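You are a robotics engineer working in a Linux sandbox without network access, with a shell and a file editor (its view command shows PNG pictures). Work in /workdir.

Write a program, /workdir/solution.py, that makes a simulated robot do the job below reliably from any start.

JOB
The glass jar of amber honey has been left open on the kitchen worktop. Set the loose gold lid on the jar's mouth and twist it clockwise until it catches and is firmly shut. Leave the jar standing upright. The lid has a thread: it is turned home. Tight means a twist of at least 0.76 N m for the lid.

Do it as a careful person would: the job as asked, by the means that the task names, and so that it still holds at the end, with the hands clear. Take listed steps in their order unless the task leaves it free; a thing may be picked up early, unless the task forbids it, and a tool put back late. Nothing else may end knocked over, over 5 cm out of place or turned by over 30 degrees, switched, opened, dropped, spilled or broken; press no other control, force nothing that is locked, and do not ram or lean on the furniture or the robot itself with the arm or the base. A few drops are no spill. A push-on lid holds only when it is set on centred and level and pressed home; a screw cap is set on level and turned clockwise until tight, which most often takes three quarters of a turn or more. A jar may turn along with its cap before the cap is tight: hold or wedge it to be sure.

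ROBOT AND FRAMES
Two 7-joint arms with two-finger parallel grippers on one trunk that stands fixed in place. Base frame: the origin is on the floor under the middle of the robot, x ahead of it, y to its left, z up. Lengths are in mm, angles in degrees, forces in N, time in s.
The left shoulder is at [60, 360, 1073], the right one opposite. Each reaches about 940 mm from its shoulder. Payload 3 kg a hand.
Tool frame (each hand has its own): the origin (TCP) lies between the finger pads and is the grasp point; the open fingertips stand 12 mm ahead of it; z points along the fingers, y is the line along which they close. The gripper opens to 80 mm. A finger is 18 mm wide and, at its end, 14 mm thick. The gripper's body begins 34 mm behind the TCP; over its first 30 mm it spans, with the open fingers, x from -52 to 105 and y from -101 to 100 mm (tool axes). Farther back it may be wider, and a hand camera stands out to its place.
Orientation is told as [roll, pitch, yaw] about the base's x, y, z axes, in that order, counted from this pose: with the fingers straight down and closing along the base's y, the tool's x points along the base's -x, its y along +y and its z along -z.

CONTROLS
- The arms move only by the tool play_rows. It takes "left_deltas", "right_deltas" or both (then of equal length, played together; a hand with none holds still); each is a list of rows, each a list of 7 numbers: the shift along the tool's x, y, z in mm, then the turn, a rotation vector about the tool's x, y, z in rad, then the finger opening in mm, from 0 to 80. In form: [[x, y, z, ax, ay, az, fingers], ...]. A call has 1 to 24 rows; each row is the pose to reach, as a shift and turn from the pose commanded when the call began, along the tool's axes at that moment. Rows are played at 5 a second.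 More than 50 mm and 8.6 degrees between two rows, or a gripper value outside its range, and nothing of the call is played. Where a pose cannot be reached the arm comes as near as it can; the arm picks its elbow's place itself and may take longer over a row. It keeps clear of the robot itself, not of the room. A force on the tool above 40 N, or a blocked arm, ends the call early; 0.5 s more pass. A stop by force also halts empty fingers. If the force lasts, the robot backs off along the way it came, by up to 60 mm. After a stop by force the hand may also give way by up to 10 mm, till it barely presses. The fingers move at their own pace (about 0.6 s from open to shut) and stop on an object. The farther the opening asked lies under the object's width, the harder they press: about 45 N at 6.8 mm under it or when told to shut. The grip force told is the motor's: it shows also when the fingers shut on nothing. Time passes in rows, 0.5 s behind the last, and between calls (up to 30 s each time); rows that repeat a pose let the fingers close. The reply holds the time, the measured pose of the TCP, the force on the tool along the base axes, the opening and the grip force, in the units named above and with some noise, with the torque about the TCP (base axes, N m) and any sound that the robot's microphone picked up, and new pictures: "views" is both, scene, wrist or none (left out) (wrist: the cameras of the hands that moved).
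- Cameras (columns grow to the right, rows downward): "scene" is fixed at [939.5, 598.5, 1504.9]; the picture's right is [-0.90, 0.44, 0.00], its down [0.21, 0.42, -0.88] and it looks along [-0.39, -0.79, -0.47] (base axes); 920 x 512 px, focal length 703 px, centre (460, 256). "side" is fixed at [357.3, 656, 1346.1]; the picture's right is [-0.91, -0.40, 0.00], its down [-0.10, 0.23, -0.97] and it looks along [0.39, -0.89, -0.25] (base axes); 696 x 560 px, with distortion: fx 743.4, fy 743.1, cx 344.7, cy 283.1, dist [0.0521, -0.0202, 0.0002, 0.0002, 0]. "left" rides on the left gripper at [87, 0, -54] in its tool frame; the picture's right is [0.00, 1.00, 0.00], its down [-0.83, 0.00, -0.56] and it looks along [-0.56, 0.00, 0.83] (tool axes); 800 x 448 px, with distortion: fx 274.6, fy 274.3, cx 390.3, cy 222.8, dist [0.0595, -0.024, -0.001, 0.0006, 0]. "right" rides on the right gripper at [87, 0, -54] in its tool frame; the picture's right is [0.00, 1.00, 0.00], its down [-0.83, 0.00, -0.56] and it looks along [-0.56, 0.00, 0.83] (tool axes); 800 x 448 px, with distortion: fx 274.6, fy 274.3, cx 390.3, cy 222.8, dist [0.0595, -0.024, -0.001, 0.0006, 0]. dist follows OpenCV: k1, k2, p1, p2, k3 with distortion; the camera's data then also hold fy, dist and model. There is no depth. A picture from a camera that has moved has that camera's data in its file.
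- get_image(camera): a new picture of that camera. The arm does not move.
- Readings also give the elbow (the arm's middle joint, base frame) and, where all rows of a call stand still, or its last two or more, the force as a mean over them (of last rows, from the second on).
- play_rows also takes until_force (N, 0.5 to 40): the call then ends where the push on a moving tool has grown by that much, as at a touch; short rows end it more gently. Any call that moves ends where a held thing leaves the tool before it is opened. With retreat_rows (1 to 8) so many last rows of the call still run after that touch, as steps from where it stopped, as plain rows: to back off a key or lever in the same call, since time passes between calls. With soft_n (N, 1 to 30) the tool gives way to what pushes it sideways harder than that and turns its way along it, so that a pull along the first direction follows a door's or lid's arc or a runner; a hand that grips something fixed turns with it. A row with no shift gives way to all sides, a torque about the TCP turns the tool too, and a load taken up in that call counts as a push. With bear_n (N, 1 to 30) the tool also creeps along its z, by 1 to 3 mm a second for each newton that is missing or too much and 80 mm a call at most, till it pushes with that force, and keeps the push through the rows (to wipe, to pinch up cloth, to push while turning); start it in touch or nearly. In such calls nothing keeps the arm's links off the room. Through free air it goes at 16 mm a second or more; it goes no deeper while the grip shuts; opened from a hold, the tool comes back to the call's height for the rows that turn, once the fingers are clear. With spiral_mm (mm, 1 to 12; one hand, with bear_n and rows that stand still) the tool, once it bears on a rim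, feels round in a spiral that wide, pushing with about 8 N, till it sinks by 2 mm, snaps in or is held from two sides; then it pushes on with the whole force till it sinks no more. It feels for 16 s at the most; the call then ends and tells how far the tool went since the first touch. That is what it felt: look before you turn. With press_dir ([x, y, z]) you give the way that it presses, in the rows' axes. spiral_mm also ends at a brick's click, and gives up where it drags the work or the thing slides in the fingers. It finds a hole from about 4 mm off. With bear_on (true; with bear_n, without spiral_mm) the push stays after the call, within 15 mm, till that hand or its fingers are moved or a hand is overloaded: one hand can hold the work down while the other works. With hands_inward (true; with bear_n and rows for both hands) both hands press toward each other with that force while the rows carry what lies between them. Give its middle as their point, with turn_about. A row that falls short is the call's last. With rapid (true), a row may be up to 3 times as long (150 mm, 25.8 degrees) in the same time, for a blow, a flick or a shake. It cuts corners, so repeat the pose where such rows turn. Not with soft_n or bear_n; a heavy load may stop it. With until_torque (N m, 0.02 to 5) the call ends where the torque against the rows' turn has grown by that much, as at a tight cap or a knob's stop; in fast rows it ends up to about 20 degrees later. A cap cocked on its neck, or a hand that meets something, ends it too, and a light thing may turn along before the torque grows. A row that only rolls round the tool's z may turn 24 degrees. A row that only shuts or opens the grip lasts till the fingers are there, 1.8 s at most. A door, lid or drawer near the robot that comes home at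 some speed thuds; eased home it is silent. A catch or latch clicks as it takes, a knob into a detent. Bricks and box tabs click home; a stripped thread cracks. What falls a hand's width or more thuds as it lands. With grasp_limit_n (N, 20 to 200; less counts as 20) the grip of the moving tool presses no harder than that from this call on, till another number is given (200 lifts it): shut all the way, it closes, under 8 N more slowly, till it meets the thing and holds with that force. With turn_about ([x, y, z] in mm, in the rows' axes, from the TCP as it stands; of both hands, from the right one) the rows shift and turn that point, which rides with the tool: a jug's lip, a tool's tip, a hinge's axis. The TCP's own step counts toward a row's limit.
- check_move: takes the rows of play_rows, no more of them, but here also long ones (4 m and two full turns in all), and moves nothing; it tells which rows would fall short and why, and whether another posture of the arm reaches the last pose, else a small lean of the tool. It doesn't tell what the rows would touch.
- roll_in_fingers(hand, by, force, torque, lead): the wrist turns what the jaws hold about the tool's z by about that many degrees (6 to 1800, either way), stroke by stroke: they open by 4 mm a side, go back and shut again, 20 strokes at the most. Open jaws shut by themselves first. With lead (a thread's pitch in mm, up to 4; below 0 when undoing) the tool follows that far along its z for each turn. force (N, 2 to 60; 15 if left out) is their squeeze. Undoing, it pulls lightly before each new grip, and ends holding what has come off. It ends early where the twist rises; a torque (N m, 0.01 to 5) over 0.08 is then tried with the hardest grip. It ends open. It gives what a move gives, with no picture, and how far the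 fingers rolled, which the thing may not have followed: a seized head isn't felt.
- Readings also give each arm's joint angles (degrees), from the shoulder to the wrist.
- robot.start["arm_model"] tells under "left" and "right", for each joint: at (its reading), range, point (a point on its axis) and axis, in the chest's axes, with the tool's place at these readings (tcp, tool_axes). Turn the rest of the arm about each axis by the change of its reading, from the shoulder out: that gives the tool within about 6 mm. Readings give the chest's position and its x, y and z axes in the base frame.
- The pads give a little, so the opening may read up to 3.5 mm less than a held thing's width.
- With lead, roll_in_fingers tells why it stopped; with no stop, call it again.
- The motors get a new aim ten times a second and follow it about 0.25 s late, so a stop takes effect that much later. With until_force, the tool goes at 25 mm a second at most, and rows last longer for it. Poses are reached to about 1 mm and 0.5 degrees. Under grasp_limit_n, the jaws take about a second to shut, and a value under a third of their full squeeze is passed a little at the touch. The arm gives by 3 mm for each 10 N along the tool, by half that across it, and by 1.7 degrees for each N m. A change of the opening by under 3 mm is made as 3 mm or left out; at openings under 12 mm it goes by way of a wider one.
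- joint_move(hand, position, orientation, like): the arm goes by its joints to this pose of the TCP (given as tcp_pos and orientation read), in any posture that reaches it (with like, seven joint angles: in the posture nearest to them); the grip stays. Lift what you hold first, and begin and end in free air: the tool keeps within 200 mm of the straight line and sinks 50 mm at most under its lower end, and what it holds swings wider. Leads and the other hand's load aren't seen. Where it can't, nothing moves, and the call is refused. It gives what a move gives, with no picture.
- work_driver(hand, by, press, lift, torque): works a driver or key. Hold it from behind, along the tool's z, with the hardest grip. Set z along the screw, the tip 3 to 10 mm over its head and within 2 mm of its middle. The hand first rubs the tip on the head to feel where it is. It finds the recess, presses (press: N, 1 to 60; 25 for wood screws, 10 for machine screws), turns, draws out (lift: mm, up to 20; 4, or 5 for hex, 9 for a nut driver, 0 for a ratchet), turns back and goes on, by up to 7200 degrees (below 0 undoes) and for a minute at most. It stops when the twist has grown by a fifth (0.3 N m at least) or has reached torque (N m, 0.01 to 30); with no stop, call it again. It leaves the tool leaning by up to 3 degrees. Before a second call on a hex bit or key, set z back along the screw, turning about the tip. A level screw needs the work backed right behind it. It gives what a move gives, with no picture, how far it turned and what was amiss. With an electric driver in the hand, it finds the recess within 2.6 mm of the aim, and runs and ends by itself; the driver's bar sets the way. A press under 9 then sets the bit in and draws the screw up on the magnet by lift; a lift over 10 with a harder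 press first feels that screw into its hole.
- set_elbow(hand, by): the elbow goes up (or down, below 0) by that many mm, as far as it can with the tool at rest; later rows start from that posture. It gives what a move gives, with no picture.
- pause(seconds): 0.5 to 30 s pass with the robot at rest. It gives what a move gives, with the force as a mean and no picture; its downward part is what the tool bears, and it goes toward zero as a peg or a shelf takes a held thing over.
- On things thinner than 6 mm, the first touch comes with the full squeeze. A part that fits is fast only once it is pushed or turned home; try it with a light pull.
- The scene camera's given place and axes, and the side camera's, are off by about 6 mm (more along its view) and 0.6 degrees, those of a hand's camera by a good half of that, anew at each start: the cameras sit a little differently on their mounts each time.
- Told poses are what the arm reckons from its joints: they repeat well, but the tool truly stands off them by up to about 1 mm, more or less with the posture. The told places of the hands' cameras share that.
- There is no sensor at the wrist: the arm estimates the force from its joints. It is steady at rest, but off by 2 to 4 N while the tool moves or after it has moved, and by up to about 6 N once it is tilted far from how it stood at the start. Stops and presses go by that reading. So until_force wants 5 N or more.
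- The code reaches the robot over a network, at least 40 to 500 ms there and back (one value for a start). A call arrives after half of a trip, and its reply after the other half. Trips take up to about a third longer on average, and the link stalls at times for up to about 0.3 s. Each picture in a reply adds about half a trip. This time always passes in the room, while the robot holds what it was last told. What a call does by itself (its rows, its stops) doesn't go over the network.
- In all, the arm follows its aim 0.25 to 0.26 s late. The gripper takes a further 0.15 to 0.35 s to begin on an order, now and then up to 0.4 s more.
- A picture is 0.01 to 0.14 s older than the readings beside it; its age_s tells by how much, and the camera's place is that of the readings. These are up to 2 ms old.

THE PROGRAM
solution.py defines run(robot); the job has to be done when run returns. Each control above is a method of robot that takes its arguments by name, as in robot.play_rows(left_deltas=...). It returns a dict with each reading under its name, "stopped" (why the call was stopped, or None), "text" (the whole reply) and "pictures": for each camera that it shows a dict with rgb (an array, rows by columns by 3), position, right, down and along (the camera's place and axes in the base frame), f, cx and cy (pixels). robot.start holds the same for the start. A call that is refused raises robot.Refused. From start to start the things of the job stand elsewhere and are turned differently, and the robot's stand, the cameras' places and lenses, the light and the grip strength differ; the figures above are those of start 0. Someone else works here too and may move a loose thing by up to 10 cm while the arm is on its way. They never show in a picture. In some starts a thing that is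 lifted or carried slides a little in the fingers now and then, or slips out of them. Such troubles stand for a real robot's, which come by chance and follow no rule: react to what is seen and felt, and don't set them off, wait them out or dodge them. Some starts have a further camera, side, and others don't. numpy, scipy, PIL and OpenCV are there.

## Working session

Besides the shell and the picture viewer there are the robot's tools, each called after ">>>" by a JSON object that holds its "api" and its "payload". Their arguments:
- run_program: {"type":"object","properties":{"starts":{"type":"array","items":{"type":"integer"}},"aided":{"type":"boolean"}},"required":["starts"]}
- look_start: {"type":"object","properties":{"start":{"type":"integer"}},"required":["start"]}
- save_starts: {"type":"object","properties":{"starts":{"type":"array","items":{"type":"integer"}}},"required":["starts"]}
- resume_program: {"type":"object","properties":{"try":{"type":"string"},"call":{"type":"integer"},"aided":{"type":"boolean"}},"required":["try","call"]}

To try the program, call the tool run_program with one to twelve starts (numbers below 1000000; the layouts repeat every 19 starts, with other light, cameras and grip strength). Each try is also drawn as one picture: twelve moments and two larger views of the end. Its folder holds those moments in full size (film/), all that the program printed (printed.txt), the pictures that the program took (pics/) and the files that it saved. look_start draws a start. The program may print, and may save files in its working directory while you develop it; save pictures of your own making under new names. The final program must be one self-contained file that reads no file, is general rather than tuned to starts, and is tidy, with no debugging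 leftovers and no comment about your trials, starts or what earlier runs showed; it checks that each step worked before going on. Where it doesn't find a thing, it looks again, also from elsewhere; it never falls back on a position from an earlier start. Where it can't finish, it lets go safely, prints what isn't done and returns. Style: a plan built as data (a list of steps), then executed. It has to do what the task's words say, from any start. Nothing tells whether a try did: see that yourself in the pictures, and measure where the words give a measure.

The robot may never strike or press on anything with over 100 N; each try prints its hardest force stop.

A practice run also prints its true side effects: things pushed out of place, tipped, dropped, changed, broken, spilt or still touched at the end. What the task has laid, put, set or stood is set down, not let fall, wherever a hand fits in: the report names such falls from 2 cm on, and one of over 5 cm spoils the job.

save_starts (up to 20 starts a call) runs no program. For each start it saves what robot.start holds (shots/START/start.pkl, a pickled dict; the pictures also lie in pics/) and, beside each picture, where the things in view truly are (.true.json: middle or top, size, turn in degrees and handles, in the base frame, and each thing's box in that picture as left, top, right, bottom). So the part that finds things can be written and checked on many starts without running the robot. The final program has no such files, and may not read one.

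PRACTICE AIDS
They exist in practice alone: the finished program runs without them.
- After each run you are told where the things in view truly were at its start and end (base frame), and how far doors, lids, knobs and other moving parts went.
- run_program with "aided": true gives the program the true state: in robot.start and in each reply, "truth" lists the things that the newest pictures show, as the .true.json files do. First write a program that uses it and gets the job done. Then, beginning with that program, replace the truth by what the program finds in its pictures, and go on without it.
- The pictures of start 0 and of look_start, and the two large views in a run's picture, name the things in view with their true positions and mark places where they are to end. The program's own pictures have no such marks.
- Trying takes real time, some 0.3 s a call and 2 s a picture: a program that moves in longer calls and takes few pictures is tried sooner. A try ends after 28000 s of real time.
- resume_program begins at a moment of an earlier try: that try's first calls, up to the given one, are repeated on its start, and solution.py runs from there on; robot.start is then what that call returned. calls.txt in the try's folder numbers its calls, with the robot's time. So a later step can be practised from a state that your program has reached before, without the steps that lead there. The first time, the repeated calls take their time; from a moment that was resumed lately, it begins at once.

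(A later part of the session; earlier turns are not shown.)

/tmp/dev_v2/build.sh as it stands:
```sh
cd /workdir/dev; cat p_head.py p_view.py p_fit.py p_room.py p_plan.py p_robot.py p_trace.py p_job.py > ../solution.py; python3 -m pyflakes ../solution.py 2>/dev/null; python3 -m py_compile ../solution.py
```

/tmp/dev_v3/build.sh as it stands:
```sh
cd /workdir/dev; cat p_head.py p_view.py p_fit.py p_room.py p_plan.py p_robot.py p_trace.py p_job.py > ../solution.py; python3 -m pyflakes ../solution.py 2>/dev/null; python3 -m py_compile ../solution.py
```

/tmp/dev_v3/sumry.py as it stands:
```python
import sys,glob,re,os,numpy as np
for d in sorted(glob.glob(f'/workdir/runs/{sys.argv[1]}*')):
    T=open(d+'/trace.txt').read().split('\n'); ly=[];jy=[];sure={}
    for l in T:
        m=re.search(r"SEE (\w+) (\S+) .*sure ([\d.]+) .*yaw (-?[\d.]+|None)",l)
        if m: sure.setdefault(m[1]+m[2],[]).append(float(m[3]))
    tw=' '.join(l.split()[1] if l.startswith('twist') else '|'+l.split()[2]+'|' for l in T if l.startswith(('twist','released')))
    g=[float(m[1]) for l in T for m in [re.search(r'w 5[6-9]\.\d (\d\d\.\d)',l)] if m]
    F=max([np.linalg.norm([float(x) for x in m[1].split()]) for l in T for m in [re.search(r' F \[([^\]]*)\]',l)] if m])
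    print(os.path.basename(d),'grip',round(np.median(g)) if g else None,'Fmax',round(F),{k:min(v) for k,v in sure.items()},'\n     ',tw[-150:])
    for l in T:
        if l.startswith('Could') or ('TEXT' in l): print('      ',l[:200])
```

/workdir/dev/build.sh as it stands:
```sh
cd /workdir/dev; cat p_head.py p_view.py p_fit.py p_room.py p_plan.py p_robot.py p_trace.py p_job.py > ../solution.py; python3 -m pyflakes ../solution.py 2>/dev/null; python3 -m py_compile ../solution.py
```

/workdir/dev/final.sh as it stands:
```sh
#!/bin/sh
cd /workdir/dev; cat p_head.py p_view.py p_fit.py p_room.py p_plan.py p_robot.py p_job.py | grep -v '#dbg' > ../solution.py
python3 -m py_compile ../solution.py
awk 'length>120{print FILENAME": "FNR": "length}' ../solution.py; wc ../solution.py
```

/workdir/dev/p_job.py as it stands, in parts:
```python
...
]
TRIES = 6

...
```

View /workdir/runs/037_start525/film.png

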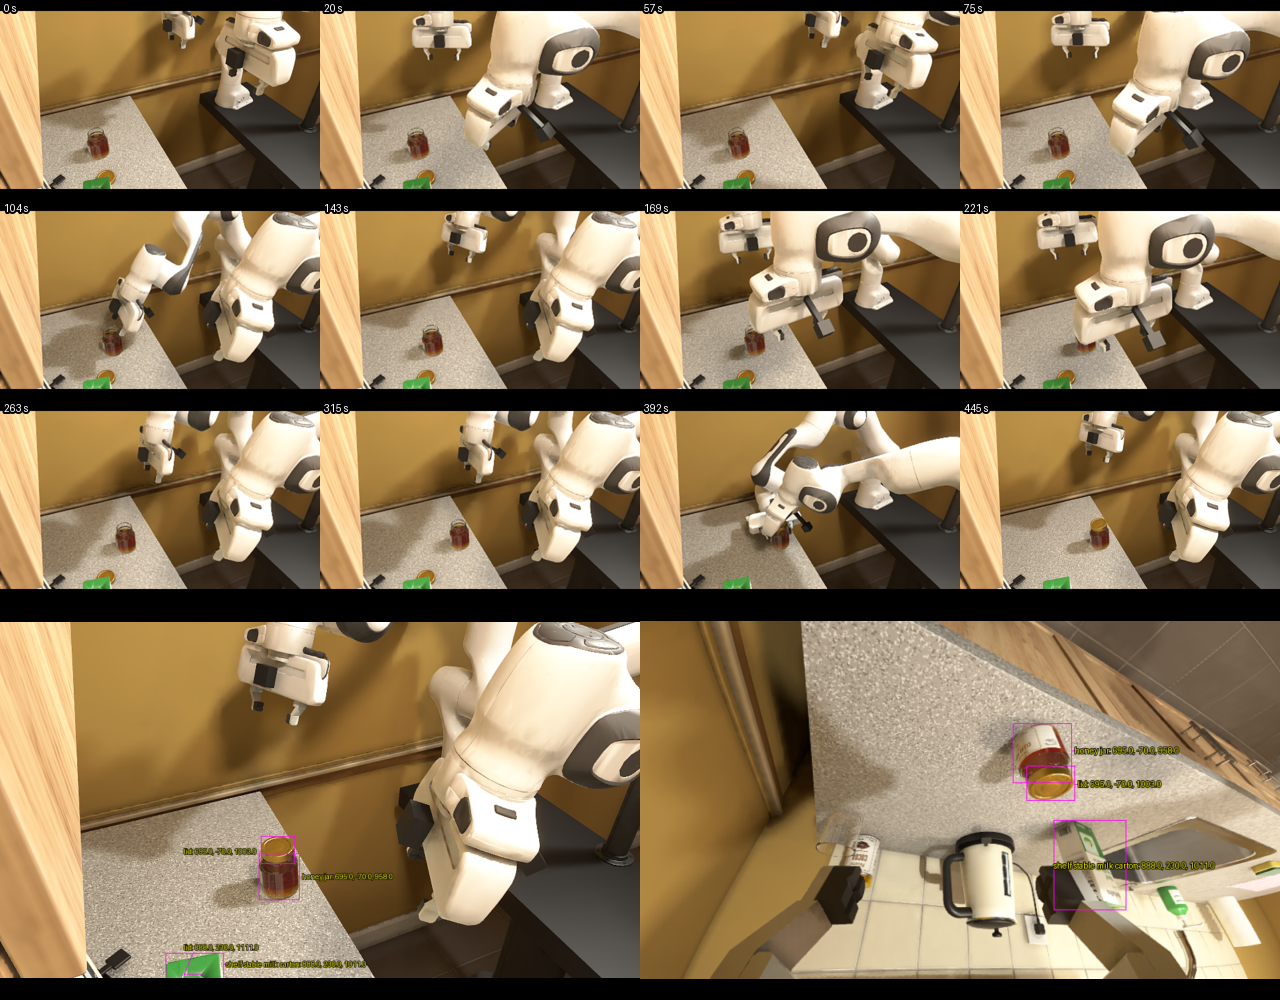

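```bash
cd /workdir/runs; cp ../solution.py /tmp/final_v5.py; rm -rf /tmp/dev_v5; mkdir /tmp/dev_v5; cp ../dev/p_*.py /tmp/dev_v5/; for f in $(grep -l "held thing left" */trace.txt); do echo "== $f"; grep -B3 "^Could not bring the jar.*held thing left" $f | cut -c1-215; done 2>/dev/null | head -90; cd ../dev; sh build.sh
```

```text
== 010_start2/trace.txt
    42.1 right [ 799.2 -130.8 1006.6    0.1   10. ] err [-0.1  0.6  0.9  0.1  0.1] F [-0.4  0.9 -2.2] Tz -0.2 -0.06 w 53.2 36.1 
   TEXT ["right joints allow a turn about the tool's z of: [100.0, -260.0]"]
    44.6 right [ 726.1 -113.7 1012.5   -0.1    9.9] err [ 51.1 -13.7  -1.2  -0.1  -0.1] F [ 1.2 -0.8 -2.4] Tz -0.01 -0.06 w 0.0 0.0 stopped in row 9 (right hand): the held thing left the tool; the commanded pose is 
Could not bring the jar within reach of both hands: the move was stopped: stopped in row 9 (right hand): the held thing left the tool; the commanded pose is now the measured one
== 015_start2/trace.txt
== 018_start7/trace.txt
    45.3 right [ 705.  -182.3 1004.2   -0.1   -0. ] err [ 0.  -0.1 -0.1 -0.1 -0. ] F [ 0.8  0.9 -0.7] Tz -0.09 0.08 w 79.9 0.2 
    47.4 right [ 705.1 -181.8 1004.7    0.     0. ] err [0.1 0.5 0.5 0.1 0. ] F [ 0.1  0.1 -0.3] Tz -0.06 0.01 w 52.2 45.7 
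    50.1 right [ 676.4 -104.  1022.2   -0.1    0. ] err [ 1.4 -4.  -0.1 -0.1  0. ] F [ 0.3 -0.1 -0.5] Tz -0.06 0.04 w 32.0 0.0 stopped in row 10 (right hand): the held thing left the tool; the commanded pose is now 
Could not bring the jar within reach of both hands: the move was stopped: stopped in row 10 (right hand): the held thing left the tool; the commanded pose is now the measured one
== 019_start16/trace.txt
    44.8 right [ 853.4 -102.6 1007.1    0.1   30. ] err [-0.3 -0.5 -0.3  0.1  0. ] F [ 0.2 -1.3  0.8] Tz -0.2 -0.03 w 80.1 0.1 
    46.6 right [ 853.4 -102.7 1007.3    0.1   30. ] err [ 0.  -0.1  0.2  0.   0. ] F [ 0.2 -1.5  0.9] Tz -0.21 -0.03 w 53.2 41.7 
    49.6 right [ 754.4  -81.3 1025.3    0.    30. ] err [ 49.4 -11.3  -0.1   0.    0. ] F [-0.6 -1.5  1.3] Tz -0.21 -0.04 w 0.0 4.8 stopped in row 12 (right hand): the held thing left the tool; the commanded pose is
Could not bring the jar within reach of both hands: the move was stopped: stopped in row 12 (right hand): the held thing left the tool; the commanded pose is now the measured one
--
    96.9 right [ 784.   -87.  1005.8   14.9   10. ] err [ 0.3 -0.7 -0.1 -0.1  0. ] F [-0.5  0.   1.8] Tz -0.08 -0.05 w 79.6 0.0 
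    98.3 right [ 784.   -86.9 1005.8   14.9   10. ] err [ 0.   0.1  0.   0.  -0. ] F [-0.3 -0.4  1.7] Tz -0.1 -0.06 w 51.9 42.0 
   100.7 right [ 727.3  -74.8 1023.6   14.9   10.2] err [20.3 -4.8 -0.3 -0.1  0.2] F [ 0.6 -0.4  0.2] Tz -0.09 0.0 w 0.0 32.4 stopped in row 8 (right hand): the held thing left the tool; the commanded pose is now th
Could not bring the jar within reach of both hands: the move was stopped: stopped in row 8 (right hand): the held thing left the tool; the commanded pose is now the measured one
== 019_start17/trace.txt
    38.4 right [ 801.4 -153.5 1008.1   -0.1   10. ] err [-0.6  0.3  0.7 -0.1 -0. ] F [ 1.2 -0.3  3.2] Tz -0.17 -0.06 w 79.9 0.1 
    40.1 right [ 801.7 -153.4 1008.3   -0.1    9.9] err [ 0.3  0.1  0.2 -0.  -0.1] F [ 0.4 -2.9  3. ] Tz -0.17 -0.05 w 52.4 43.8 
    42.5 right [ 744.6 -126.2 1024.5    0.3   10.3] err [ 49.6 -26.2  -0.9   0.3   0.3] F [ 0.5 -1.2  1.2] Tz -0.08 -0.07 w 0.0 33.3 stopped in row 8 (right hand): the held thing left the tool; the commanded pose is
Could not bring the jar within reach of both hands: the move was stopped: stopped in row 8 (right hand): the held thing left the tool; the commanded pose is now the measured one
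== 020_start103/trace.txt
    42.6 right [ 791.7   65.3 1008.1   29.9   30. ] err [-0.3 -0.4 -0.4 -0.1 -0. ] F [-1.5 -1.   0.4] Tz 0.07 -0.02 w 80.0 0.0 
    44.3 right [ 791.7   65.5 1008.1   29.9   30. ] err [0.  0.2 0.  0.  0. ] F [-1.5 -0.5  0.7] Tz 0.07 -0.08 w 52.6 49.1 
    47.0 right [ 723.8   14.7 1027.    30.4   29.9] err [76.8 54.7  0.5  0.4 -0.1] F [-0.1  0.3  0.3] Tz 0.07 -0.06 w 0.0 37.0 stopped in row 10 (right hand): the held thing left the tool; the commanded pose is now 
Could not bring the jar within reach of both hands: the move was stopped: stopped in row 10 (right hand): the held thing left the tool; the commanded pose is now the measured one
== 021_start18/trace.txt
    46.2 right [ 625.8  -99.3 1004.9    0.1   -0.2] err [-0.5 -0.1  0.1  0.1 -0.2] F [-0.7 -2.   3.2] Tz -0.1 0.09 w 79.9 0.1 
    48.0 right [ 625.9  -99.4 1005.1    0.1   -0.3] err [ 0.1 -0.1  0.2 -0.  -0.1] F [-1.5 -1.2  3.3] Tz -0.09 0.07 w 51.7 43.0 
    50.1 right [ 582.2  -99.3 1022.3   -0.4    0.3] err [ 7.2  0.7 -0.5 -0.4  0.3] F [ 0.2 -0.5  0.6] Tz -0.13 -0.06 w 40.5 0.1 stopped in row 8 (right hand): the held thing left the tool; the commanded pose is now 
Could not bring the jar within reach of both hands: the move was stopped: stopped in row 8 (right hand): the held thing left the tool; the commanded pose is now the measured one
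== 021_start7/trace.txt
   129.9 right [ 704.6 -182.5 1004.4    0.1    0.3] err [-0.2 -0.2  0.3  0.1  0.3] F [0.4 1.  0.8] Tz 0.01 0.13 w 79.9 0.1 
   131.5 right [ 704.4 -182.1 1005.9    0.2    0.1] err [-0.2  0.4  1.5  0.1 -0.2] F [1.  1.1 3. ] Tz -0.02 0.0 w 51.8 46.0 
   134.7 right [ 673.4 -100.2 1020.    -0.4   -0.1] err [ 0.4 -0.2 -2.1 -0.4 -0.1] F [ 0.6  0.1 -0.5] Tz -0.02 -0.1 w 11.9 0.1 stopped in row 11 (right hand): the held thing left the tool; the commanded pose is now 
Could not bring the jar within reach of both hands: the move was stopped: stopped in row 11 (right hand): the held thing left the tool; the commanded pose is now the measured one
== 024_start202/trace.txt
    43.6 right [ 846.7  -87.6 1006.5   -0.    30. ] err [ 0.2 -0.4 -0.3 -0.   0. ] F [0.  0.1 3. ] Tz 0.02 0.09 w 80.0 0.0 E [ 330 -288 1242] J [ 11  44  13  72 -30  39  37] 
    45.3 right [ 846.8  -87.6 1007.4    0.1   30. ] err [0.1 0.  0.9 0.1 0. ] F [0.6 0.3 2.9] Tz 0.01 0.05 w 53.3 40.8 E [ 330 -288 1242] J [ 11  44  13  72 -29  38  37] 
    48.0 right [ 757.7  -77.  1025.     0.1   30.3] err [62.7 -7.   0.2  0.1  0.3] F [-0.1  1.2  1.1] Tz 0.02 -0.01 w 43.2 0.0 E [ 269 -296 1315] J [ 13  28  12  96 -32  32  46] stopped in row 11 (right hand): the h
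Could not bring the jar within reach of both hands: the move was stopped: stopped in row 11 (right hand): the held thing left the tool; the commanded pose is now the measured one
== 024_start207/trace.txt
    47.8 right [ 800.8 -152.2 1008.9   -0.     9.8] err [ 0.   0.7  0.5 -0.  -0.2] F [-0.4 -1.6  0.4] Tz 0.23 0.18 w 79.9 0.1 E [ 318 -309 1267] J [  7  39  12  74 -12  59  22] 
    49.5 right [ 800.4 -152.4 1009.    -0.1   10.2] err [-0.4 -0.2  0.1 -0.   0.4] F [ 0.1 -4.5  0.2] Tz 0.19 0.12 w 52.4 45.2 E [ 317 -307 1268] J [  8  39  12  74 -13  58  22] 
    51.6 right [ 772.6 -132.6 1026.8    0.3    9.8] err [ 79.6 -62.6   0.4   0.3  -0.2] F [-1.5 -3.6  0.4] Tz 0.16 0.19 w 0.0 35.0 E [ 297 -306 1291] J [  8  34  13  80 -12  58  24] stopped in row 6 (right hand): th
Could not bring the jar within reach of both hands: the move was stopped: stopped in row 6 (right hand): the held thing left the tool; the commanded pose is now the measured one
== 026_start13/trace.txt
    44.5 right [ 746.1 -162.  1008.     0.1   10.1] err [-0.5  0.1  0.9  0.1  0.1] F [ 2.1  2.3 -0.9] Tz -0.27 0.06 w 79.9 0.2 E [ 277 -322 1314] J [  5  28  14  92 -12  51  24] 
    46.4 right [ 746.1 -162.  1008.     0.1   10.1] err [0. 0. 0. 0. 0.] F [ 2.1  2.3 -1.2] Tz -0.26 0.06 w 53.2 39.2 E [ 277 -322 1314] J [  5  28  14  92 -12  51  24] 
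    48.4 right [ 723.8 -140.6 1025.5   -0.2   10.1] err [ 72.8 -70.6   0.4  -0.2   0.1] F [-1.3  0.8 -0.3] Tz -0.26 -0.11 w 0.0 30.2 E [ 260 -317 1328] J [  6  24  15  95 -12  52  26] stopped in row 5 (right hand): 
Could not bring the jar within reach of both hands: the move was stopped: stopped in row 5 (right hand): the held thing left the tool; the commanded pose is now the measured one
== 027_start13/trace.txt
    46.4 right [ 746.7 -161.8 1007.7    0.    10.1] err [-0.1  0.2  0.7  0.   0.1] F [-1.2  1.1 -0.3] Tz -0.2 0.15 w 79.9 0.1 E [ 277 -321 1314] J [  5  28  14  92 -12  51  23] 
    48.2 right [ 746.7 -161.9 1007.3    0.    10.1] err [ 0.  -0.1 -0.4  0.   0. ] F [-1.4  0.9 -0.1] Tz -0.2 0.15 w 53.2 38.9 E [ 277 -321 1314] J [  5  28  14  92 -12  51  23] 
    49.9 right [ 719.2 -134.7 1026.2   -0.1   10. ] err [ 66.2 -64.7   1.2  -0.1   0. ] F [-0.8  0.4  0.2] Tz -0.1 -0.03 w 34.8 0.0 E [ 258 -315 1329] J [  7  24  14  96 -12  52  27] stopped in row 6 (right hand): t
Could not bring the jar within reach of both hands: the move was stopped: stopped in row 6 (right hand): the held thing left the tool; the commanded pose is now the measured one
== 027_start7/trace.txt
    47.6 right [ 704.4 -182.6 1004.9   -0.3   -0. ] err [-0.3 -0.5  0.5 -0.3 -0. ] F [0.6 1.  0. ] Tz -0.02 0.0 w 79.9 0.0 E [ 265 -329 1326] J [ 3 25 15 95 -7 61 20] 
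    49.2 right [ 704.5 -182.6 1004.9   -0.2   -0.1] err [ 0.1  0.   0.   0.1 -0.1] F [ 0.4 -0.1  0.7] Tz -0.03 -0.06 w 52.2 46.2 E [ 265 -329 1326] J [ 3 25 15 95 -7 61 20] 
    52.7 right [ 646.8  -73.5 1021.9    0.2    0. ] err [ 1.8 -3.5 -0.5  0.2  0. ] F [1.4 0.8 0.2] Tz -0.07 -0.06 w 5.8 0.0 E [ 241 -301 1338] J [10 22 18 98 -8 62 31] stopped in row 14 (right hand): the held thing 
Could not bring the jar within reach of both hands: the move was stopped: stopped in row 14 (right hand): the held thing left the tool; the commanded pose is now the measured one
== 028_start315/trace.txt
== 028_start338/trace.txt
== 029_start315/trace.txt
== 030_start1/trace.txt
== 030_start13/trace.txt
== 030_start14/trace.txt
== 033_start16/trace.txt
== 034_start14/trace.txt
== 034_start16/trace.txt
== 034_start18/trace.txt
== 036_start401/trace.txt
    48.6 right [ 800.4 -131.2 1006.3    0.1   10.    -0.1] err [ 0.5 -0.6 -0.2  0.1  0.  -0.1] F [-1.7  2.1  0.2] Tz 0.18 0.05 w 80.1 0.0 E [ 322 -303 1259] J [  8  41  14  71 -15  60  24] 
    50.5 right [ 800.3 -130.8 1006.7    0.1   10.1   -0.2] err [-0.1  0.4  0.4 -0.   0.1 -0.1] F [-1.1  2.6  0.3] Tz 0.18 0.03 w 53.2 34.1 E [ 322 -303 1259] J [  8  41  14  71 -15  60  25] 
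    53.0 right [ 729.4 -104.1 1025.5    0.1   10.     0.3] err [ 84.4 -34.1   1.    0.1   0.    0.3] F [ 0.9  0.8 -1.6] Tz 0.19 0.07 w 29.1 0.0 E [ 272 -306 1315] J [  8  28  16  90 -14  54  29] stopped in row 9 (ri
Could not bring the jar within reach of both hands: the move was stopped: stopped in row 9 (right hand): the held thing left the tool; the commanded pose is now the measured one
== 036_start402/trace.txt
    44.7 right [ 801.5  111.8 1009.6   45.1   39.8   -0.2] err [ 0.4 -0.7 -0.2  0.1 -0.2 -0.2] F [-0.5 -0.1  0.3] Tz -0.04 -0.14 w 80.2 0.0 E [ 311 -198 1205] J [ 33  52  -2  63  20  27 -27] 
    46.6 right [ 801.3  112.1 1009.8   45.    39.9   -0.3] err [-0.2  0.3  0.2 -0.   0.1 -0.2] F [-1.2  0.6  0.3] Tz -0.05 -0.16 w 52.8 42.1 E [ 311 -198 1205] J [ 34  52  -2  63  20  27 -27] 
    48.8 right [ 756.2   64.6 1026.8   44.9   40.3    0.2] err [101.2 104.6  -1.   -0.1   0.3   0.2] F [ 0.1 -0.3 -0.5] Tz -0.07 -0.02 w 12.9 0.0 E [ 278 -230 1279] J [ 30  36   2  87  24  19 -34] stopped in row 8 (
Could not bring the jar within reach of both hands: the move was stopped: stopped in row 8 (right hand): the held thing left the tool; the commanded pose is now the measured one
```

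>>> {"api": "run_program", "payload": {"starts": [525], "aided": true}}

```text
start 525: the program ran to its end; ended at 281 s after 150 calls; force stops 0; side effects: none; picture: runs/038_start525/film.png
truly, at the start (base frame, mm): honey jar middle [843.0, -86.0, 958.0], turned 28.0 degrees; lid middle [888.0, 230.0, 1111.0], turned -100.0 degrees
truly, at the end (base frame, mm): honey jar middle [693.0, -71.0, 958.0], turned 20.0 degrees; lid middle [693.0, -71.0, 1003.0], turned 115.0 degrees; lid middle [888.0, 230.0, 1111.0], turned -100.0 degrees; shelf stable milk carton middle [888.0, 230.0, 1011.0], turned -100.0 degrees
truly, parts that move: kettle lid turns from 0 (shut) to 82 (open) degrees: -0 at the start, -0 to -0 on the way, -0 at the end; kettle switch turns from 0 (shut) to 14 (open) degrees: 0 at the start, 0 to 0 on the way, 0 at the end
Could not bring the jar within reach of both hands: the move was stopped: stopped in row 7 (right hand): the held thing left the tool; the commanded pose is now the measured one.
Could not bring the jar within reach of both hands: the move was stopped: stopped in row 8 (right hand): the held thing left the tool; the commanded pose is now the measured one.
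The jar stands upright, and its lid is shut with a twist of 1.27 N m.
```

```bash
cd /workdir/dev; python3 sumry.py 038_ | cut -c1-200; sed -i 's/^TRIES = 6$/TRIES = 10                  # of each step/' p_job.py; ./final.sh; python3 lint.py; diff /tmp/final_v5.py ../solution.py
```

```text
038_start525 grip 42 Fmax 7 {'findjar': 0.61, 'findlid': 0.92, 'seejar': 0.58, "seejar's": 0.84, 'seelid': 0.84, 'donelid': 0.84} 
      0.58 0.71 0.8 0.96 1.01 1.08 1.27 |1.27|
       Could not bring the jar within reach of both hands: the move was stopped: stopped in row 7 (right hand): the held thing left the tool; the commanded pose is now the measured one
       Could not bring the jar within reach of both hands: the move was stopped: stopped in row 8 (right hand): the held thing left the tool; the commanded pose is now the measured one
 1024  6266 50896 ../solution.py
undefined []
unused ['__init__', '_'] []
[]
1003c1003
< TRIES = 6
---
> TRIES = 10                  # of each step
```

>>> {"api": "run_program", "payload": {"starts": [531,532,533,534,535,536,537,538,539,540,541,542]}}

```text
start 531: the program ran to its end; ended at 182 s after 99 calls; force stops 0; side effects: none; picture: runs/039_start531/film.png
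truly, at the start (base frame, mm): honey jar middle [626.0, -100.0, 958.0], turned 106.0 degrees; lid middle [738.0, 230.0, 1111.0], turned -100.0 degrees; shelf stable milk carton middle [738.0, 230.0, 1011.0], turned -100.0 degrees; kettle lid middle [928.0, 65.0, 1125.0], turned to -0.0 degrees (shut 0.0, open 82.0); lid middle [531.0, 40.0, 917.0], turned 90.0 degrees; wall cupboard light button middle [833.0, 400.0, 1406.0], slid to -0.0 (shut 0.0, open 2.0); kettle switch middle [831.0, 13.0, 948.0], turned to 0.0 degrees (shut 0.0, open 14.0); tumbler middle [751.0, -330.0, 956.0], turned 90.0 degrees; lid middle [879.0, -270.0, 1030.0], turned -80.0 degrees; kettle middle [928.0, 37.0, 1024.0], turned -90.0 degrees; cocoa tin middle [879.0, -270.0, 973.0], turned -80.0 degrees; kettle base middle [928.0, 68.0, 921.0], turned -90.0 degrees
truly, at the end (base frame, mm): honey jar middle [577.0, -68.0, 958.0], turned 99.0 degrees; lid middle [738.0, 230.0, 1111.0], turned -100.0 degrees; shelf stable milk carton middle [738.0, 230.0, 1011.0], turned -100.0 degrees; lid middle [577.0, -68.0, 1003.0], turned -174.0 degrees; tumbler middle [751.0, -330.0, 956.0], turned 90.0 degrees; lid middle [879.0, -270.0, 1030.0], turned -80.0 degrees; cocoa tin middle [879.0, -270.0, 973.0], turned -80.0 degrees; wall cupboard light button middle [833.0, 400.0, 1406.0], slid to -0.0 (shut 0.0, open 2.0); kettle lid middle [928.0, 65.0, 1125.0], turned to -0.0 degrees (shut 0.0, open 82.0); kettle switch middle [831.0, 13.0, 948.0], turned to 0.0 degrees (shut 0.0, open 14.0); kettle middle [928.0, 37.0, 1024.0], turned -90.0 degrees
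truly, parts that move: kettle lid turns from 0 (shut) to 82 (open) degrees: -0 at the start, -0 to -0 on the way, -0 at the end; wall cupboard light button slides from 0 (shut) to 2 (open) mm: -0 at the start, -0 to -0 on the way, -0 at the end; kettle switch turns from 0 (shut) to 14 (open) degrees: 0 at the start, 0 to 0 on the way, 0 at the end; kitchen unit cupboard door turns from 0 (shut) to 94 (open) degrees: 0 at the start, 0 to 0 on the way, 0 at the end
The jar stands upright, and its lid is shut with a twist of 1.21 N m.

start 532: the program ran to its end; ended at 188 s after 99 calls; force stops 0; side effects: none; picture: runs/039_start532/film.png
truly, at the start (base frame, mm): honey jar middle [755.0, -74.0, 958.0], turned 10.0 degrees; lid middle [888.0, 230.0, 1111.0], turned -100.0 degrees
truly, at the end (base frame, mm): honey jar middle [694.0, -71.0, 958.0], turned 9.0 degrees; lid middle [694.0, -71.0, 1003.0], turned 130.0 degrees; lid middle [888.0, 230.0, 1111.0], turned -100.0 degrees; shelf stable milk carton middle [888.0, 230.0, 1011.0], turned -100.0 degrees
truly, parts that move: kettle lid turns from 0 (shut) to 82 (open) degrees: -0 at the start, -0 to -0 on the way, -0 at the end; kettle switch turns from 0 (shut) to 14 (open) degrees: 0 at the start, 0 to 0 on the way, 0 at the end; kitchen unit cupboard door turns from 0 (shut) to 94 (open) degrees: 0 at the start, 0 to 0 on the way, 0 at the end
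The jar stands upright, and its lid is shut with a twist of 1.36 N m.

start 533: the program ran to its end; ended at 175 s after 100 calls; force stops 0; side effects: none; picture: runs/039_start533/film.png
truly, at the start (base frame, mm): honey jar middle [726.0, -59.0, 958.0], turned -179.0 degrees; lid middle [838.0, 230.0, 1111.0], turned -100.0 degrees; shelf stable milk carton middle [838.0, 230.0, 1011.0], turned -100.0 degrees; lid middle [730.0, 106.0, 917.0], turned 90.0 degrees
truly, at the end (base frame, mm): honey jar middle [726.0, -54.0, 958.0], turned 169.0 degrees; lid middle [838.0, 230.0, 1111.0], turned -100.0 degrees; lid middle [726.0, -54.0, 1003.0], turned 129.0 degrees; shelf stable milk carton middle [838.0, 230.0, 1011.0], turned -100.0 degrees; tumbler middle [950.0, -264.0, 956.0], turned 90.0 degrees
truly, parts that move: kettle lid turns from 0 (shut) to 82 (open) degrees: -0 at the start, -0 to -0 on the way, -0 at the end; kettle switch turns from 0 (shut) to 14 (open) degrees: 0 at the start, 0 to 0 on the way, 0 at the end
The jar stands upright, and its lid is shut with a twist of 1.17 N m.

start 534: the program ran to its end; ended at 180 s after 95 calls; force stops 0; side effects: none; picture: runs/039_start534/film.png
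truly, at the start (base frame, mm): honey jar middle [799.0, -131.0, 958.0], turned -152.0 degrees; lid middle [838.0, 180.0, 1111.0], turned -100.0 degrees; lid middle [730.0, 71.0, 917.0], turned 90.0 degrees; shelf stable milk carton middle [838.0, 180.0, 1011.0], turned -100.0 degrees
truly, at the end (base frame, mm): honey jar middle [645.0, -70.0, 958.0], turned -153.0 degrees; lid middle [645.0, -70.0, 1003.0], turned 118.0 degrees; lid middle [838.0, 180.0, 1111.0], turned -100.0 degrees; shelf stable milk carton middle [838.0, 180.0, 1011.0], turned -100.0 degrees; tumbler middle [950.0, -299.0, 956.0], turned 90.0 degrees
truly, parts that move: kettle lid turns from 0 (shut) to 82 (open) degrees: -0 at the start, -0 to -0 on the way, -0 at the end; kettle switch turns from 0 (shut) to 14 (open) degrees: 0 at the start, 0 to 0 on the way, 0 at the end
The jar stands upright, and its lid is shut with a twist of 1.16 N m.

start 535: the program ran to its end; ended at 179 s after 92 calls; force stops 0; side effects: none; picture: runs/039_start535/film.png
truly, at the start (base frame, mm): honey jar middle [803.0, 113.0, 958.0], turned -7.0 degrees; lid middle [788.0, 230.0, 1111.0], turned -100.0 degrees; shelf stable milk carton middle [788.0, 230.0, 1011.0], turned -100.0 degrees; lid middle [680.0, 140.0, 917.0], turned 90.0 degrees; tumbler middle [900.0, -230.0, 956.0], turned 90.0 degrees
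truly, at the end (base frame, mm): honey jar middle [659.0, -40.0, 958.0], turned -10.0 degrees; lid middle [788.0, 230.0, 1111.0], turned -100.0 degrees; shelf stable milk carton middle [788.0, 230.0, 1011.0], turned -100.0 degrees; lid middle [659.0, -40.0, 1003.0], turned 116.0 degrees; tumbler middle [900.0, -230.0, 956.0], turned 90.0 degrees; kettle lid middle [978.0, 65.0, 1125.0], turned to -0.0 degrees (shut 0.0, open 82.0); kettle switch middle [881.0, 13.0, 948.0], turned to 0.0 degrees (shut 0.0, open 14.0)
truly, parts that move: kettle lid turns from 0 (shut) to 82 (open) degrees: -0 at the start, -0 to -0 on the way, -0 at the end; kettle switch turns from 0 (shut) to 14 (open) degrees: 0 at the start, 0 to 0 on the way, 0 at the end
The jar stands upright, and its lid is shut with a twist of 1.14 N m.

start 536: the program ran to its end; ended at 203 s after 104 calls; force stops 0; side effects: none; picture: runs/039_start536/film.png
truly, at the start (base frame, mm): honey jar middle [806.0, 76.0, 958.0], turned 72.0 degrees; lid middle [838.0, 230.0, 1111.0], turned -100.0 degrees; lid middle [688.0, 40.0, 917.0], turned 90.0 degrees; shelf stable milk carton middle [838.0, 230.0, 1011.0], turned -100.0 degrees
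truly, at the end (base frame, mm): honey jar middle [671.0, -69.0, 958.0], turned 69.0 degrees; lid middle [838.0, 230.0, 1111.0], turned -100.0 degrees; lid middle [671.0, -69.0, 1003.0], turned -176.0 degrees; shelf stable milk carton middle [838.0, 230.0, 1011.0], turned -100.0 degrees; tumbler middle [908.0, -330.0, 956.0], turned 90.0 degrees
truly, parts that move: kettle lid turns from 0 (shut) to 82 (open) degrees: -0 at the start, -0 to -0 on the way, -0 at the end; kettle switch turns from 0 (shut) to 14 (open) degrees: 0 at the start, 0 to 0 on the way, 0 at the end; kitchen unit cupboard door turns from 0 (shut) to 94 (open) degrees: 0 at the start, 0 to 0 on the way, 0 at the end
The jar stands upright, and its lid is shut with a twist of 1.26 N m.

start 537: the program ran to its end; ended at 158 s after 89 calls; force stops 0; side effects: none; picture: runs/039_start537/film.png
truly, at the start (base frame, mm): honey jar middle [600.0, -65.0, 958.0], turned 179.0 degrees; lid middle [738.0, 230.0, 1111.0], turned -100.0 degrees; shelf stable milk carton middle [738.0, 230.0, 1011.0], turned -100.0 degrees; lid middle [499.0, 40.0, 917.0], turned 90.0 degrees; tumbler middle [719.0, -330.0, 956.0], turned 90.0 degrees; lid middle [847.0, -270.0, 1030.0], turned -80.0 degrees; kettle lid middle [929.0, 65.0, 1125.0], turned to -0.0 degrees (shut 0.0, open 82.0); kettle switch middle [831.0, 12.0, 948.0], turned to 0.0 degrees (shut 0.0, open 14.0); cocoa tin middle [847.0, -270.0, 973.0], turned -80.0 degrees
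truly, at the end (base frame, mm): honey jar middle [600.0, -66.0, 958.0], turned 178.0 degrees; lid middle [738.0, 230.0, 1111.0], turned -100.0 degrees; shelf stable milk carton middle [738.0, 230.0, 1011.0], turned -100.0 degrees; lid middle [600.0, -66.0, 1003.0], turned -179.0 degrees; tumbler middle [719.0, -330.0, 956.0], turned 90.0 degrees; lid middle [847.0, -270.0, 1030.0], turned -80.0 degrees; cocoa tin middle [847.0, -270.0, 973.0], turned -80.0 degrees; kettle lid middle [929.0, 65.0, 1125.0], turned to -0.0 degrees (shut 0.0, open 82.0); kettle switch middle [831.0, 12.0, 948.0], turned to 0.0 degrees (shut 0.0, open 14.0); kettle middle [928.0, 37.0, 1024.0], turned -90.0 degrees
truly, parts that move: kettle lid turns from 0 (shut) to 82 (open) degrees: -0 at the start, -0 to -0 on the way, -0 at the end; kettle switch turns from 0 (shut) to 14 (open) degrees: 0 at the start, 0 to 0 on the way, 0 at the end; kitchen unit cupboard door turns from 0 (shut) to 94 (open) degrees: 0 at the start, 0 to 0 on the way, 0 at the end
The jar stands upright, and its lid is shut with a twist of 1.17 N m.

start 538: the program ran to its end; ended at 210 s after 105 calls; force stops 0; side effects: none; picture: runs/039_start538/film.png
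truly, at the start (base frame, mm): honey jar middle [823.0, 55.0, 958.0], turned 103.0 degrees; lid middle [838.0, 230.0, 1111.0], turned -100.0 degrees; lid middle [730.0, -2.0, 917.0], turned 90.0 degrees; shelf stable milk carton middle [838.0, 230.0, 1011.0], turned -100.0 degrees
truly, at the end (base frame, mm): honey jar middle [646.0, -70.0, 958.0], turned 98.0 degrees; lid middle [838.0, 230.0, 1111.0], turned -100.0 degrees; lid middle [646.0, -70.0, 1003.0], turned -153.0 degrees; shelf stable milk carton middle [838.0, 230.0, 1011.0], turned -100.0 degrees; tumbler middle [950.0, -372.0, 956.0], turned 90.0 degrees
truly, parts that move: kettle lid turns from 0 (shut) to 82 (open) degrees: -0 at the start, -0 to -0 on the way, -0 at the end; kettle switch turns from 0 (shut) to 14 (open) degrees: 0 at the start, 0 to 0 on the way, 0 at the end; kitchen unit cupboard door turns from 0 (shut) to 94 (open) degrees: 0 at the start, 0 to 0 on the way, 0 at the end
The jar stands upright, and its lid is shut with a twist of 1.30 N m.

start 539: the program ran to its end; ended at 204 s after 94 calls; force stops 0; side effects: none; picture: runs/039_start539/film.png
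truly, at the start (base frame, mm): honey jar middle [705.0, -181.0, 958.0], turned -12.0 degrees; lid middle [838.0, 230.0, 1111.0], turned -100.0 degrees; shelf stable milk carton middle [838.0, 230.0, 1011.0], turned -100.0 degrees
truly, at the end (base frame, mm): honey jar middle [647.0, -70.0, 958.0], turned -18.0 degrees; lid middle [838.0, 230.0, 1111.0], turned -100.0 degrees; lid middle [647.0, -70.0, 1003.0], turned 146.0 degrees; shelf stable milk carton middle [838.0, 230.0, 1011.0], turned -100.0 degrees
truly, parts that move: kettle lid turns from 0 (shut) to 82 (open) degrees: -0 at the start, -0 to -0 on the way, -0 at the end; kettle switch turns from 0 (shut) to 14 (open) degrees: 0 at the start, 0 to 0 on the way, 0 at the end
The jar stands upright, and its lid is shut with a twist of 1.11 N m.

start 540: the program ran to its end; ended at 190 s after 91 calls; force stops 0; side effects: none; picture: runs/039_start540/film.png
truly, at the start (base frame, mm): honey jar middle [791.0, 65.0, 958.0], turned 39.0 degrees; lid middle [788.0, 230.0, 1111.0], turned -100.0 degrees; shelf stable milk carton middle [788.0, 230.0, 1011.0], turned -100.0 degrees; lid middle [570.0, 40.0, 917.0], turned 90.0 degrees; kettle lid middle [979.0, 65.0, 1125.0], turned to -0.0 degrees (shut 0.0, open 82.0)
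truly, at the end (base frame, mm): honey jar middle [621.0, -69.0, 958.0], turned 38.0 degrees; lid middle [788.0, 230.0, 1111.0], turned -100.0 degrees; lid middle [621.0, -69.0, 1003.0], turned -165.0 degrees; shelf stable milk carton middle [788.0, 230.0, 1011.0], turned -100.0 degrees; tumbler middle [790.0, -330.0, 956.0], turned 90.0 degrees; lid middle [918.0, -270.0, 1030.0], turned -80.0 degrees; cocoa tin middle [918.0, -270.0, 973.0], turned -80.0 degrees; kettle lid middle [979.0, 65.0, 1125.0], turned to -0.0 degrees (shut 0.0, open 82.0); kettle switch middle [881.0, 12.0, 948.0], turned to 0.0 degrees (shut 0.0, open 14.0)
truly, parts that move: kettle lid turns from 0 (shut) to 82 (open) degrees: -0 at the start, -0 to -0 on the way, -0 at the end; kettle switch turns from 0 (shut) to 14 (open) degrees: 0 at the start, 0 to 0 on the way, 0 at the end; kitchen unit cupboard door turns from 0 (shut) to 94 (open) degrees: 0 at the start, 0 to 0 on the way, 0 at the end
The jar stands upright, and its lid is shut with a twist of 1.19 N m.

start 541: the program ran to its end; ended at 230 s after 125 calls; force stops 0; side effects: none; picture: runs/039_start541/film.png
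truly, at the start (base frame, mm): honey jar middle [798.0, -79.0, 958.0], turned 23.0 degrees; lid middle [888.0, 230.0, 1111.0], turned -100.0 degrees; lid middle [662.0, 40.0, 917.0], turned 90.0 degrees; shelf stable milk carton middle [888.0, 230.0, 1011.0], turned -100.0 degrees
truly, at the end (base frame, mm): honey jar middle [696.0, -71.0, 958.0], turned 22.0 degrees; lid middle [696.0, -71.0, 1003.0], turned -169.0 degrees; lid middle [888.0, 230.0, 1111.0], turned -100.0 degrees; shelf stable milk carton middle [888.0, 230.0, 1011.0], turned -100.0 degrees; tumbler middle [882.0, -330.0, 956.0], turned 90.0 degrees; lid middle [1010.0, -270.0, 1030.0], turned -80.0 degrees; cocoa tin middle [1010.0, -270.0, 973.0], turned -80.0 degrees
truly, parts that move: kettle lid turns from 0 (shut) to 82 (open) degrees: -0 at the start, -0 to -0 on the way, -0 at the end; kettle switch turns from 0 (shut) to 14 (open) degrees: 0 at the start, 0 to 0 on the way, 0 at the end; kitchen unit cupboard door turns from 0 (shut) to 94 (open) degrees: 0 at the start, 0 to 0 on the way, 0 at the end
The jar stands upright, and its lid is shut with a twist of 1.24 N m.

start 542: the program ran to its end; ended at 180 s after 94 calls; force stops 0; side effects: none; picture: runs/039_start542/film.png
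truly, at the start (base frame, mm): honey jar middle [757.0, -52.0, 958.0], turned 19.0 degrees; lid middle [838.0, 230.0, 1111.0], turned -100.0 degrees; shelf stable milk carton middle [838.0, 230.0, 1011.0], turned -100.0 degrees; lid middle [786.0, 40.0, 917.0], turned 90.0 degrees; kettle lid middle [1028.0, 65.0, 1125.0], turned to -0.0 degrees (shut 0.0, open 82.0); kettle switch middle [931.0, 13.0, 948.0], turned to 0.0 degrees (shut 0.0, open 14.0)
truly, at the end (base frame, mm): honey jar middle [646.0, -70.0, 958.0], turned 17.0 degrees; lid middle [838.0, 230.0, 1111.0], turned -100.0 degrees; lid middle [646.0, -70.0, 1003.0], turned 108.0 degrees; shelf stable milk carton middle [838.0, 230.0, 1011.0], turned -100.0 degrees
truly, parts that move: kettle lid turns from 0 (shut) to 82 (open) degrees: -0 at the start, -0 to -0 on the way, -0 at the end; kettle switch turns from 0 (shut) to 14 (open) degrees: 0 at the start, 0 to 0 on the way, 0 at the end
The jar stands upright, and its lid is shut with a twist of 1.22 N m.
```

```bash
cd /workdir/runs; ls 039_start531/film; python3 - <<'E'
import cv2,glob,numpy as np
ims=[]
for d in sorted(glob.glob('039_*')):
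    im=cv2.imread(d+'/film.png'); a=im[620:980,0:640].copy()
    cv2.putText(a,d[4:],(8,28),0,0.9,(255,255,255),2); ims.append(a)
cv2.imwrite('/workdir/dev/a.png',np.vstack([np.hstack(ims[k:k+3]) for k in range(0,12,3)]))
ims=[]
for d in sorted(glob.glob('039_*')):
    f=[p for p in sorted(glob.glob(d+'/pics/*right.png'))][-2]
    a=cv2.imread(f)[:,176:624].copy(); cv2.putText(a,d[4:],(8,28),0,0.9,(255,255,255),2); ims.append(a)
cv2.imwrite('/workdir/dev/b.png',np.vstack([np.hstack(ims[k:k+4]) for k in range(0,12,4)]))
E
awk '{print $4}' 039_start541/calls.txt | uniq -c | tr '\n' ' '
```

```text
00_0s.png
01_14s.png
02_35s.png
03_56s.png
04_71s.png
05_84s.png
06_96s.png
07_110s.png
08_123s.png
09_147s.png
10_165s.png
11_182s.png
      2 get_image       1 play_rows       2 get_image       1 play_rows       2 get_image       1 play_rows       2 get_image       2 play_rows       2 get_image       3 check_move       1 play_rows       1 get_image       6 play_rows       1 joint_move       3 play_rows       1 get_image       1 play_rows       1 get_image       1 play_rows       1 get_image       2 play_rows       1 get_image       1 play_rows       1 get_image       3 play_rows       1 get_image       1 play_rows       1 get_image       1 play_rows       1 get_image       1 play_rows       1 get_image       2 play_rows       1 get_image      15 play_rows       1 pause      30 play_rows       1 pause       1 play_rows       1 pause      10 play_rows       1 pause       1 get_image       2 play_rows       1 joint_move       1 play_rows       1 joint_move       4 play_rows       2 get_image 
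```

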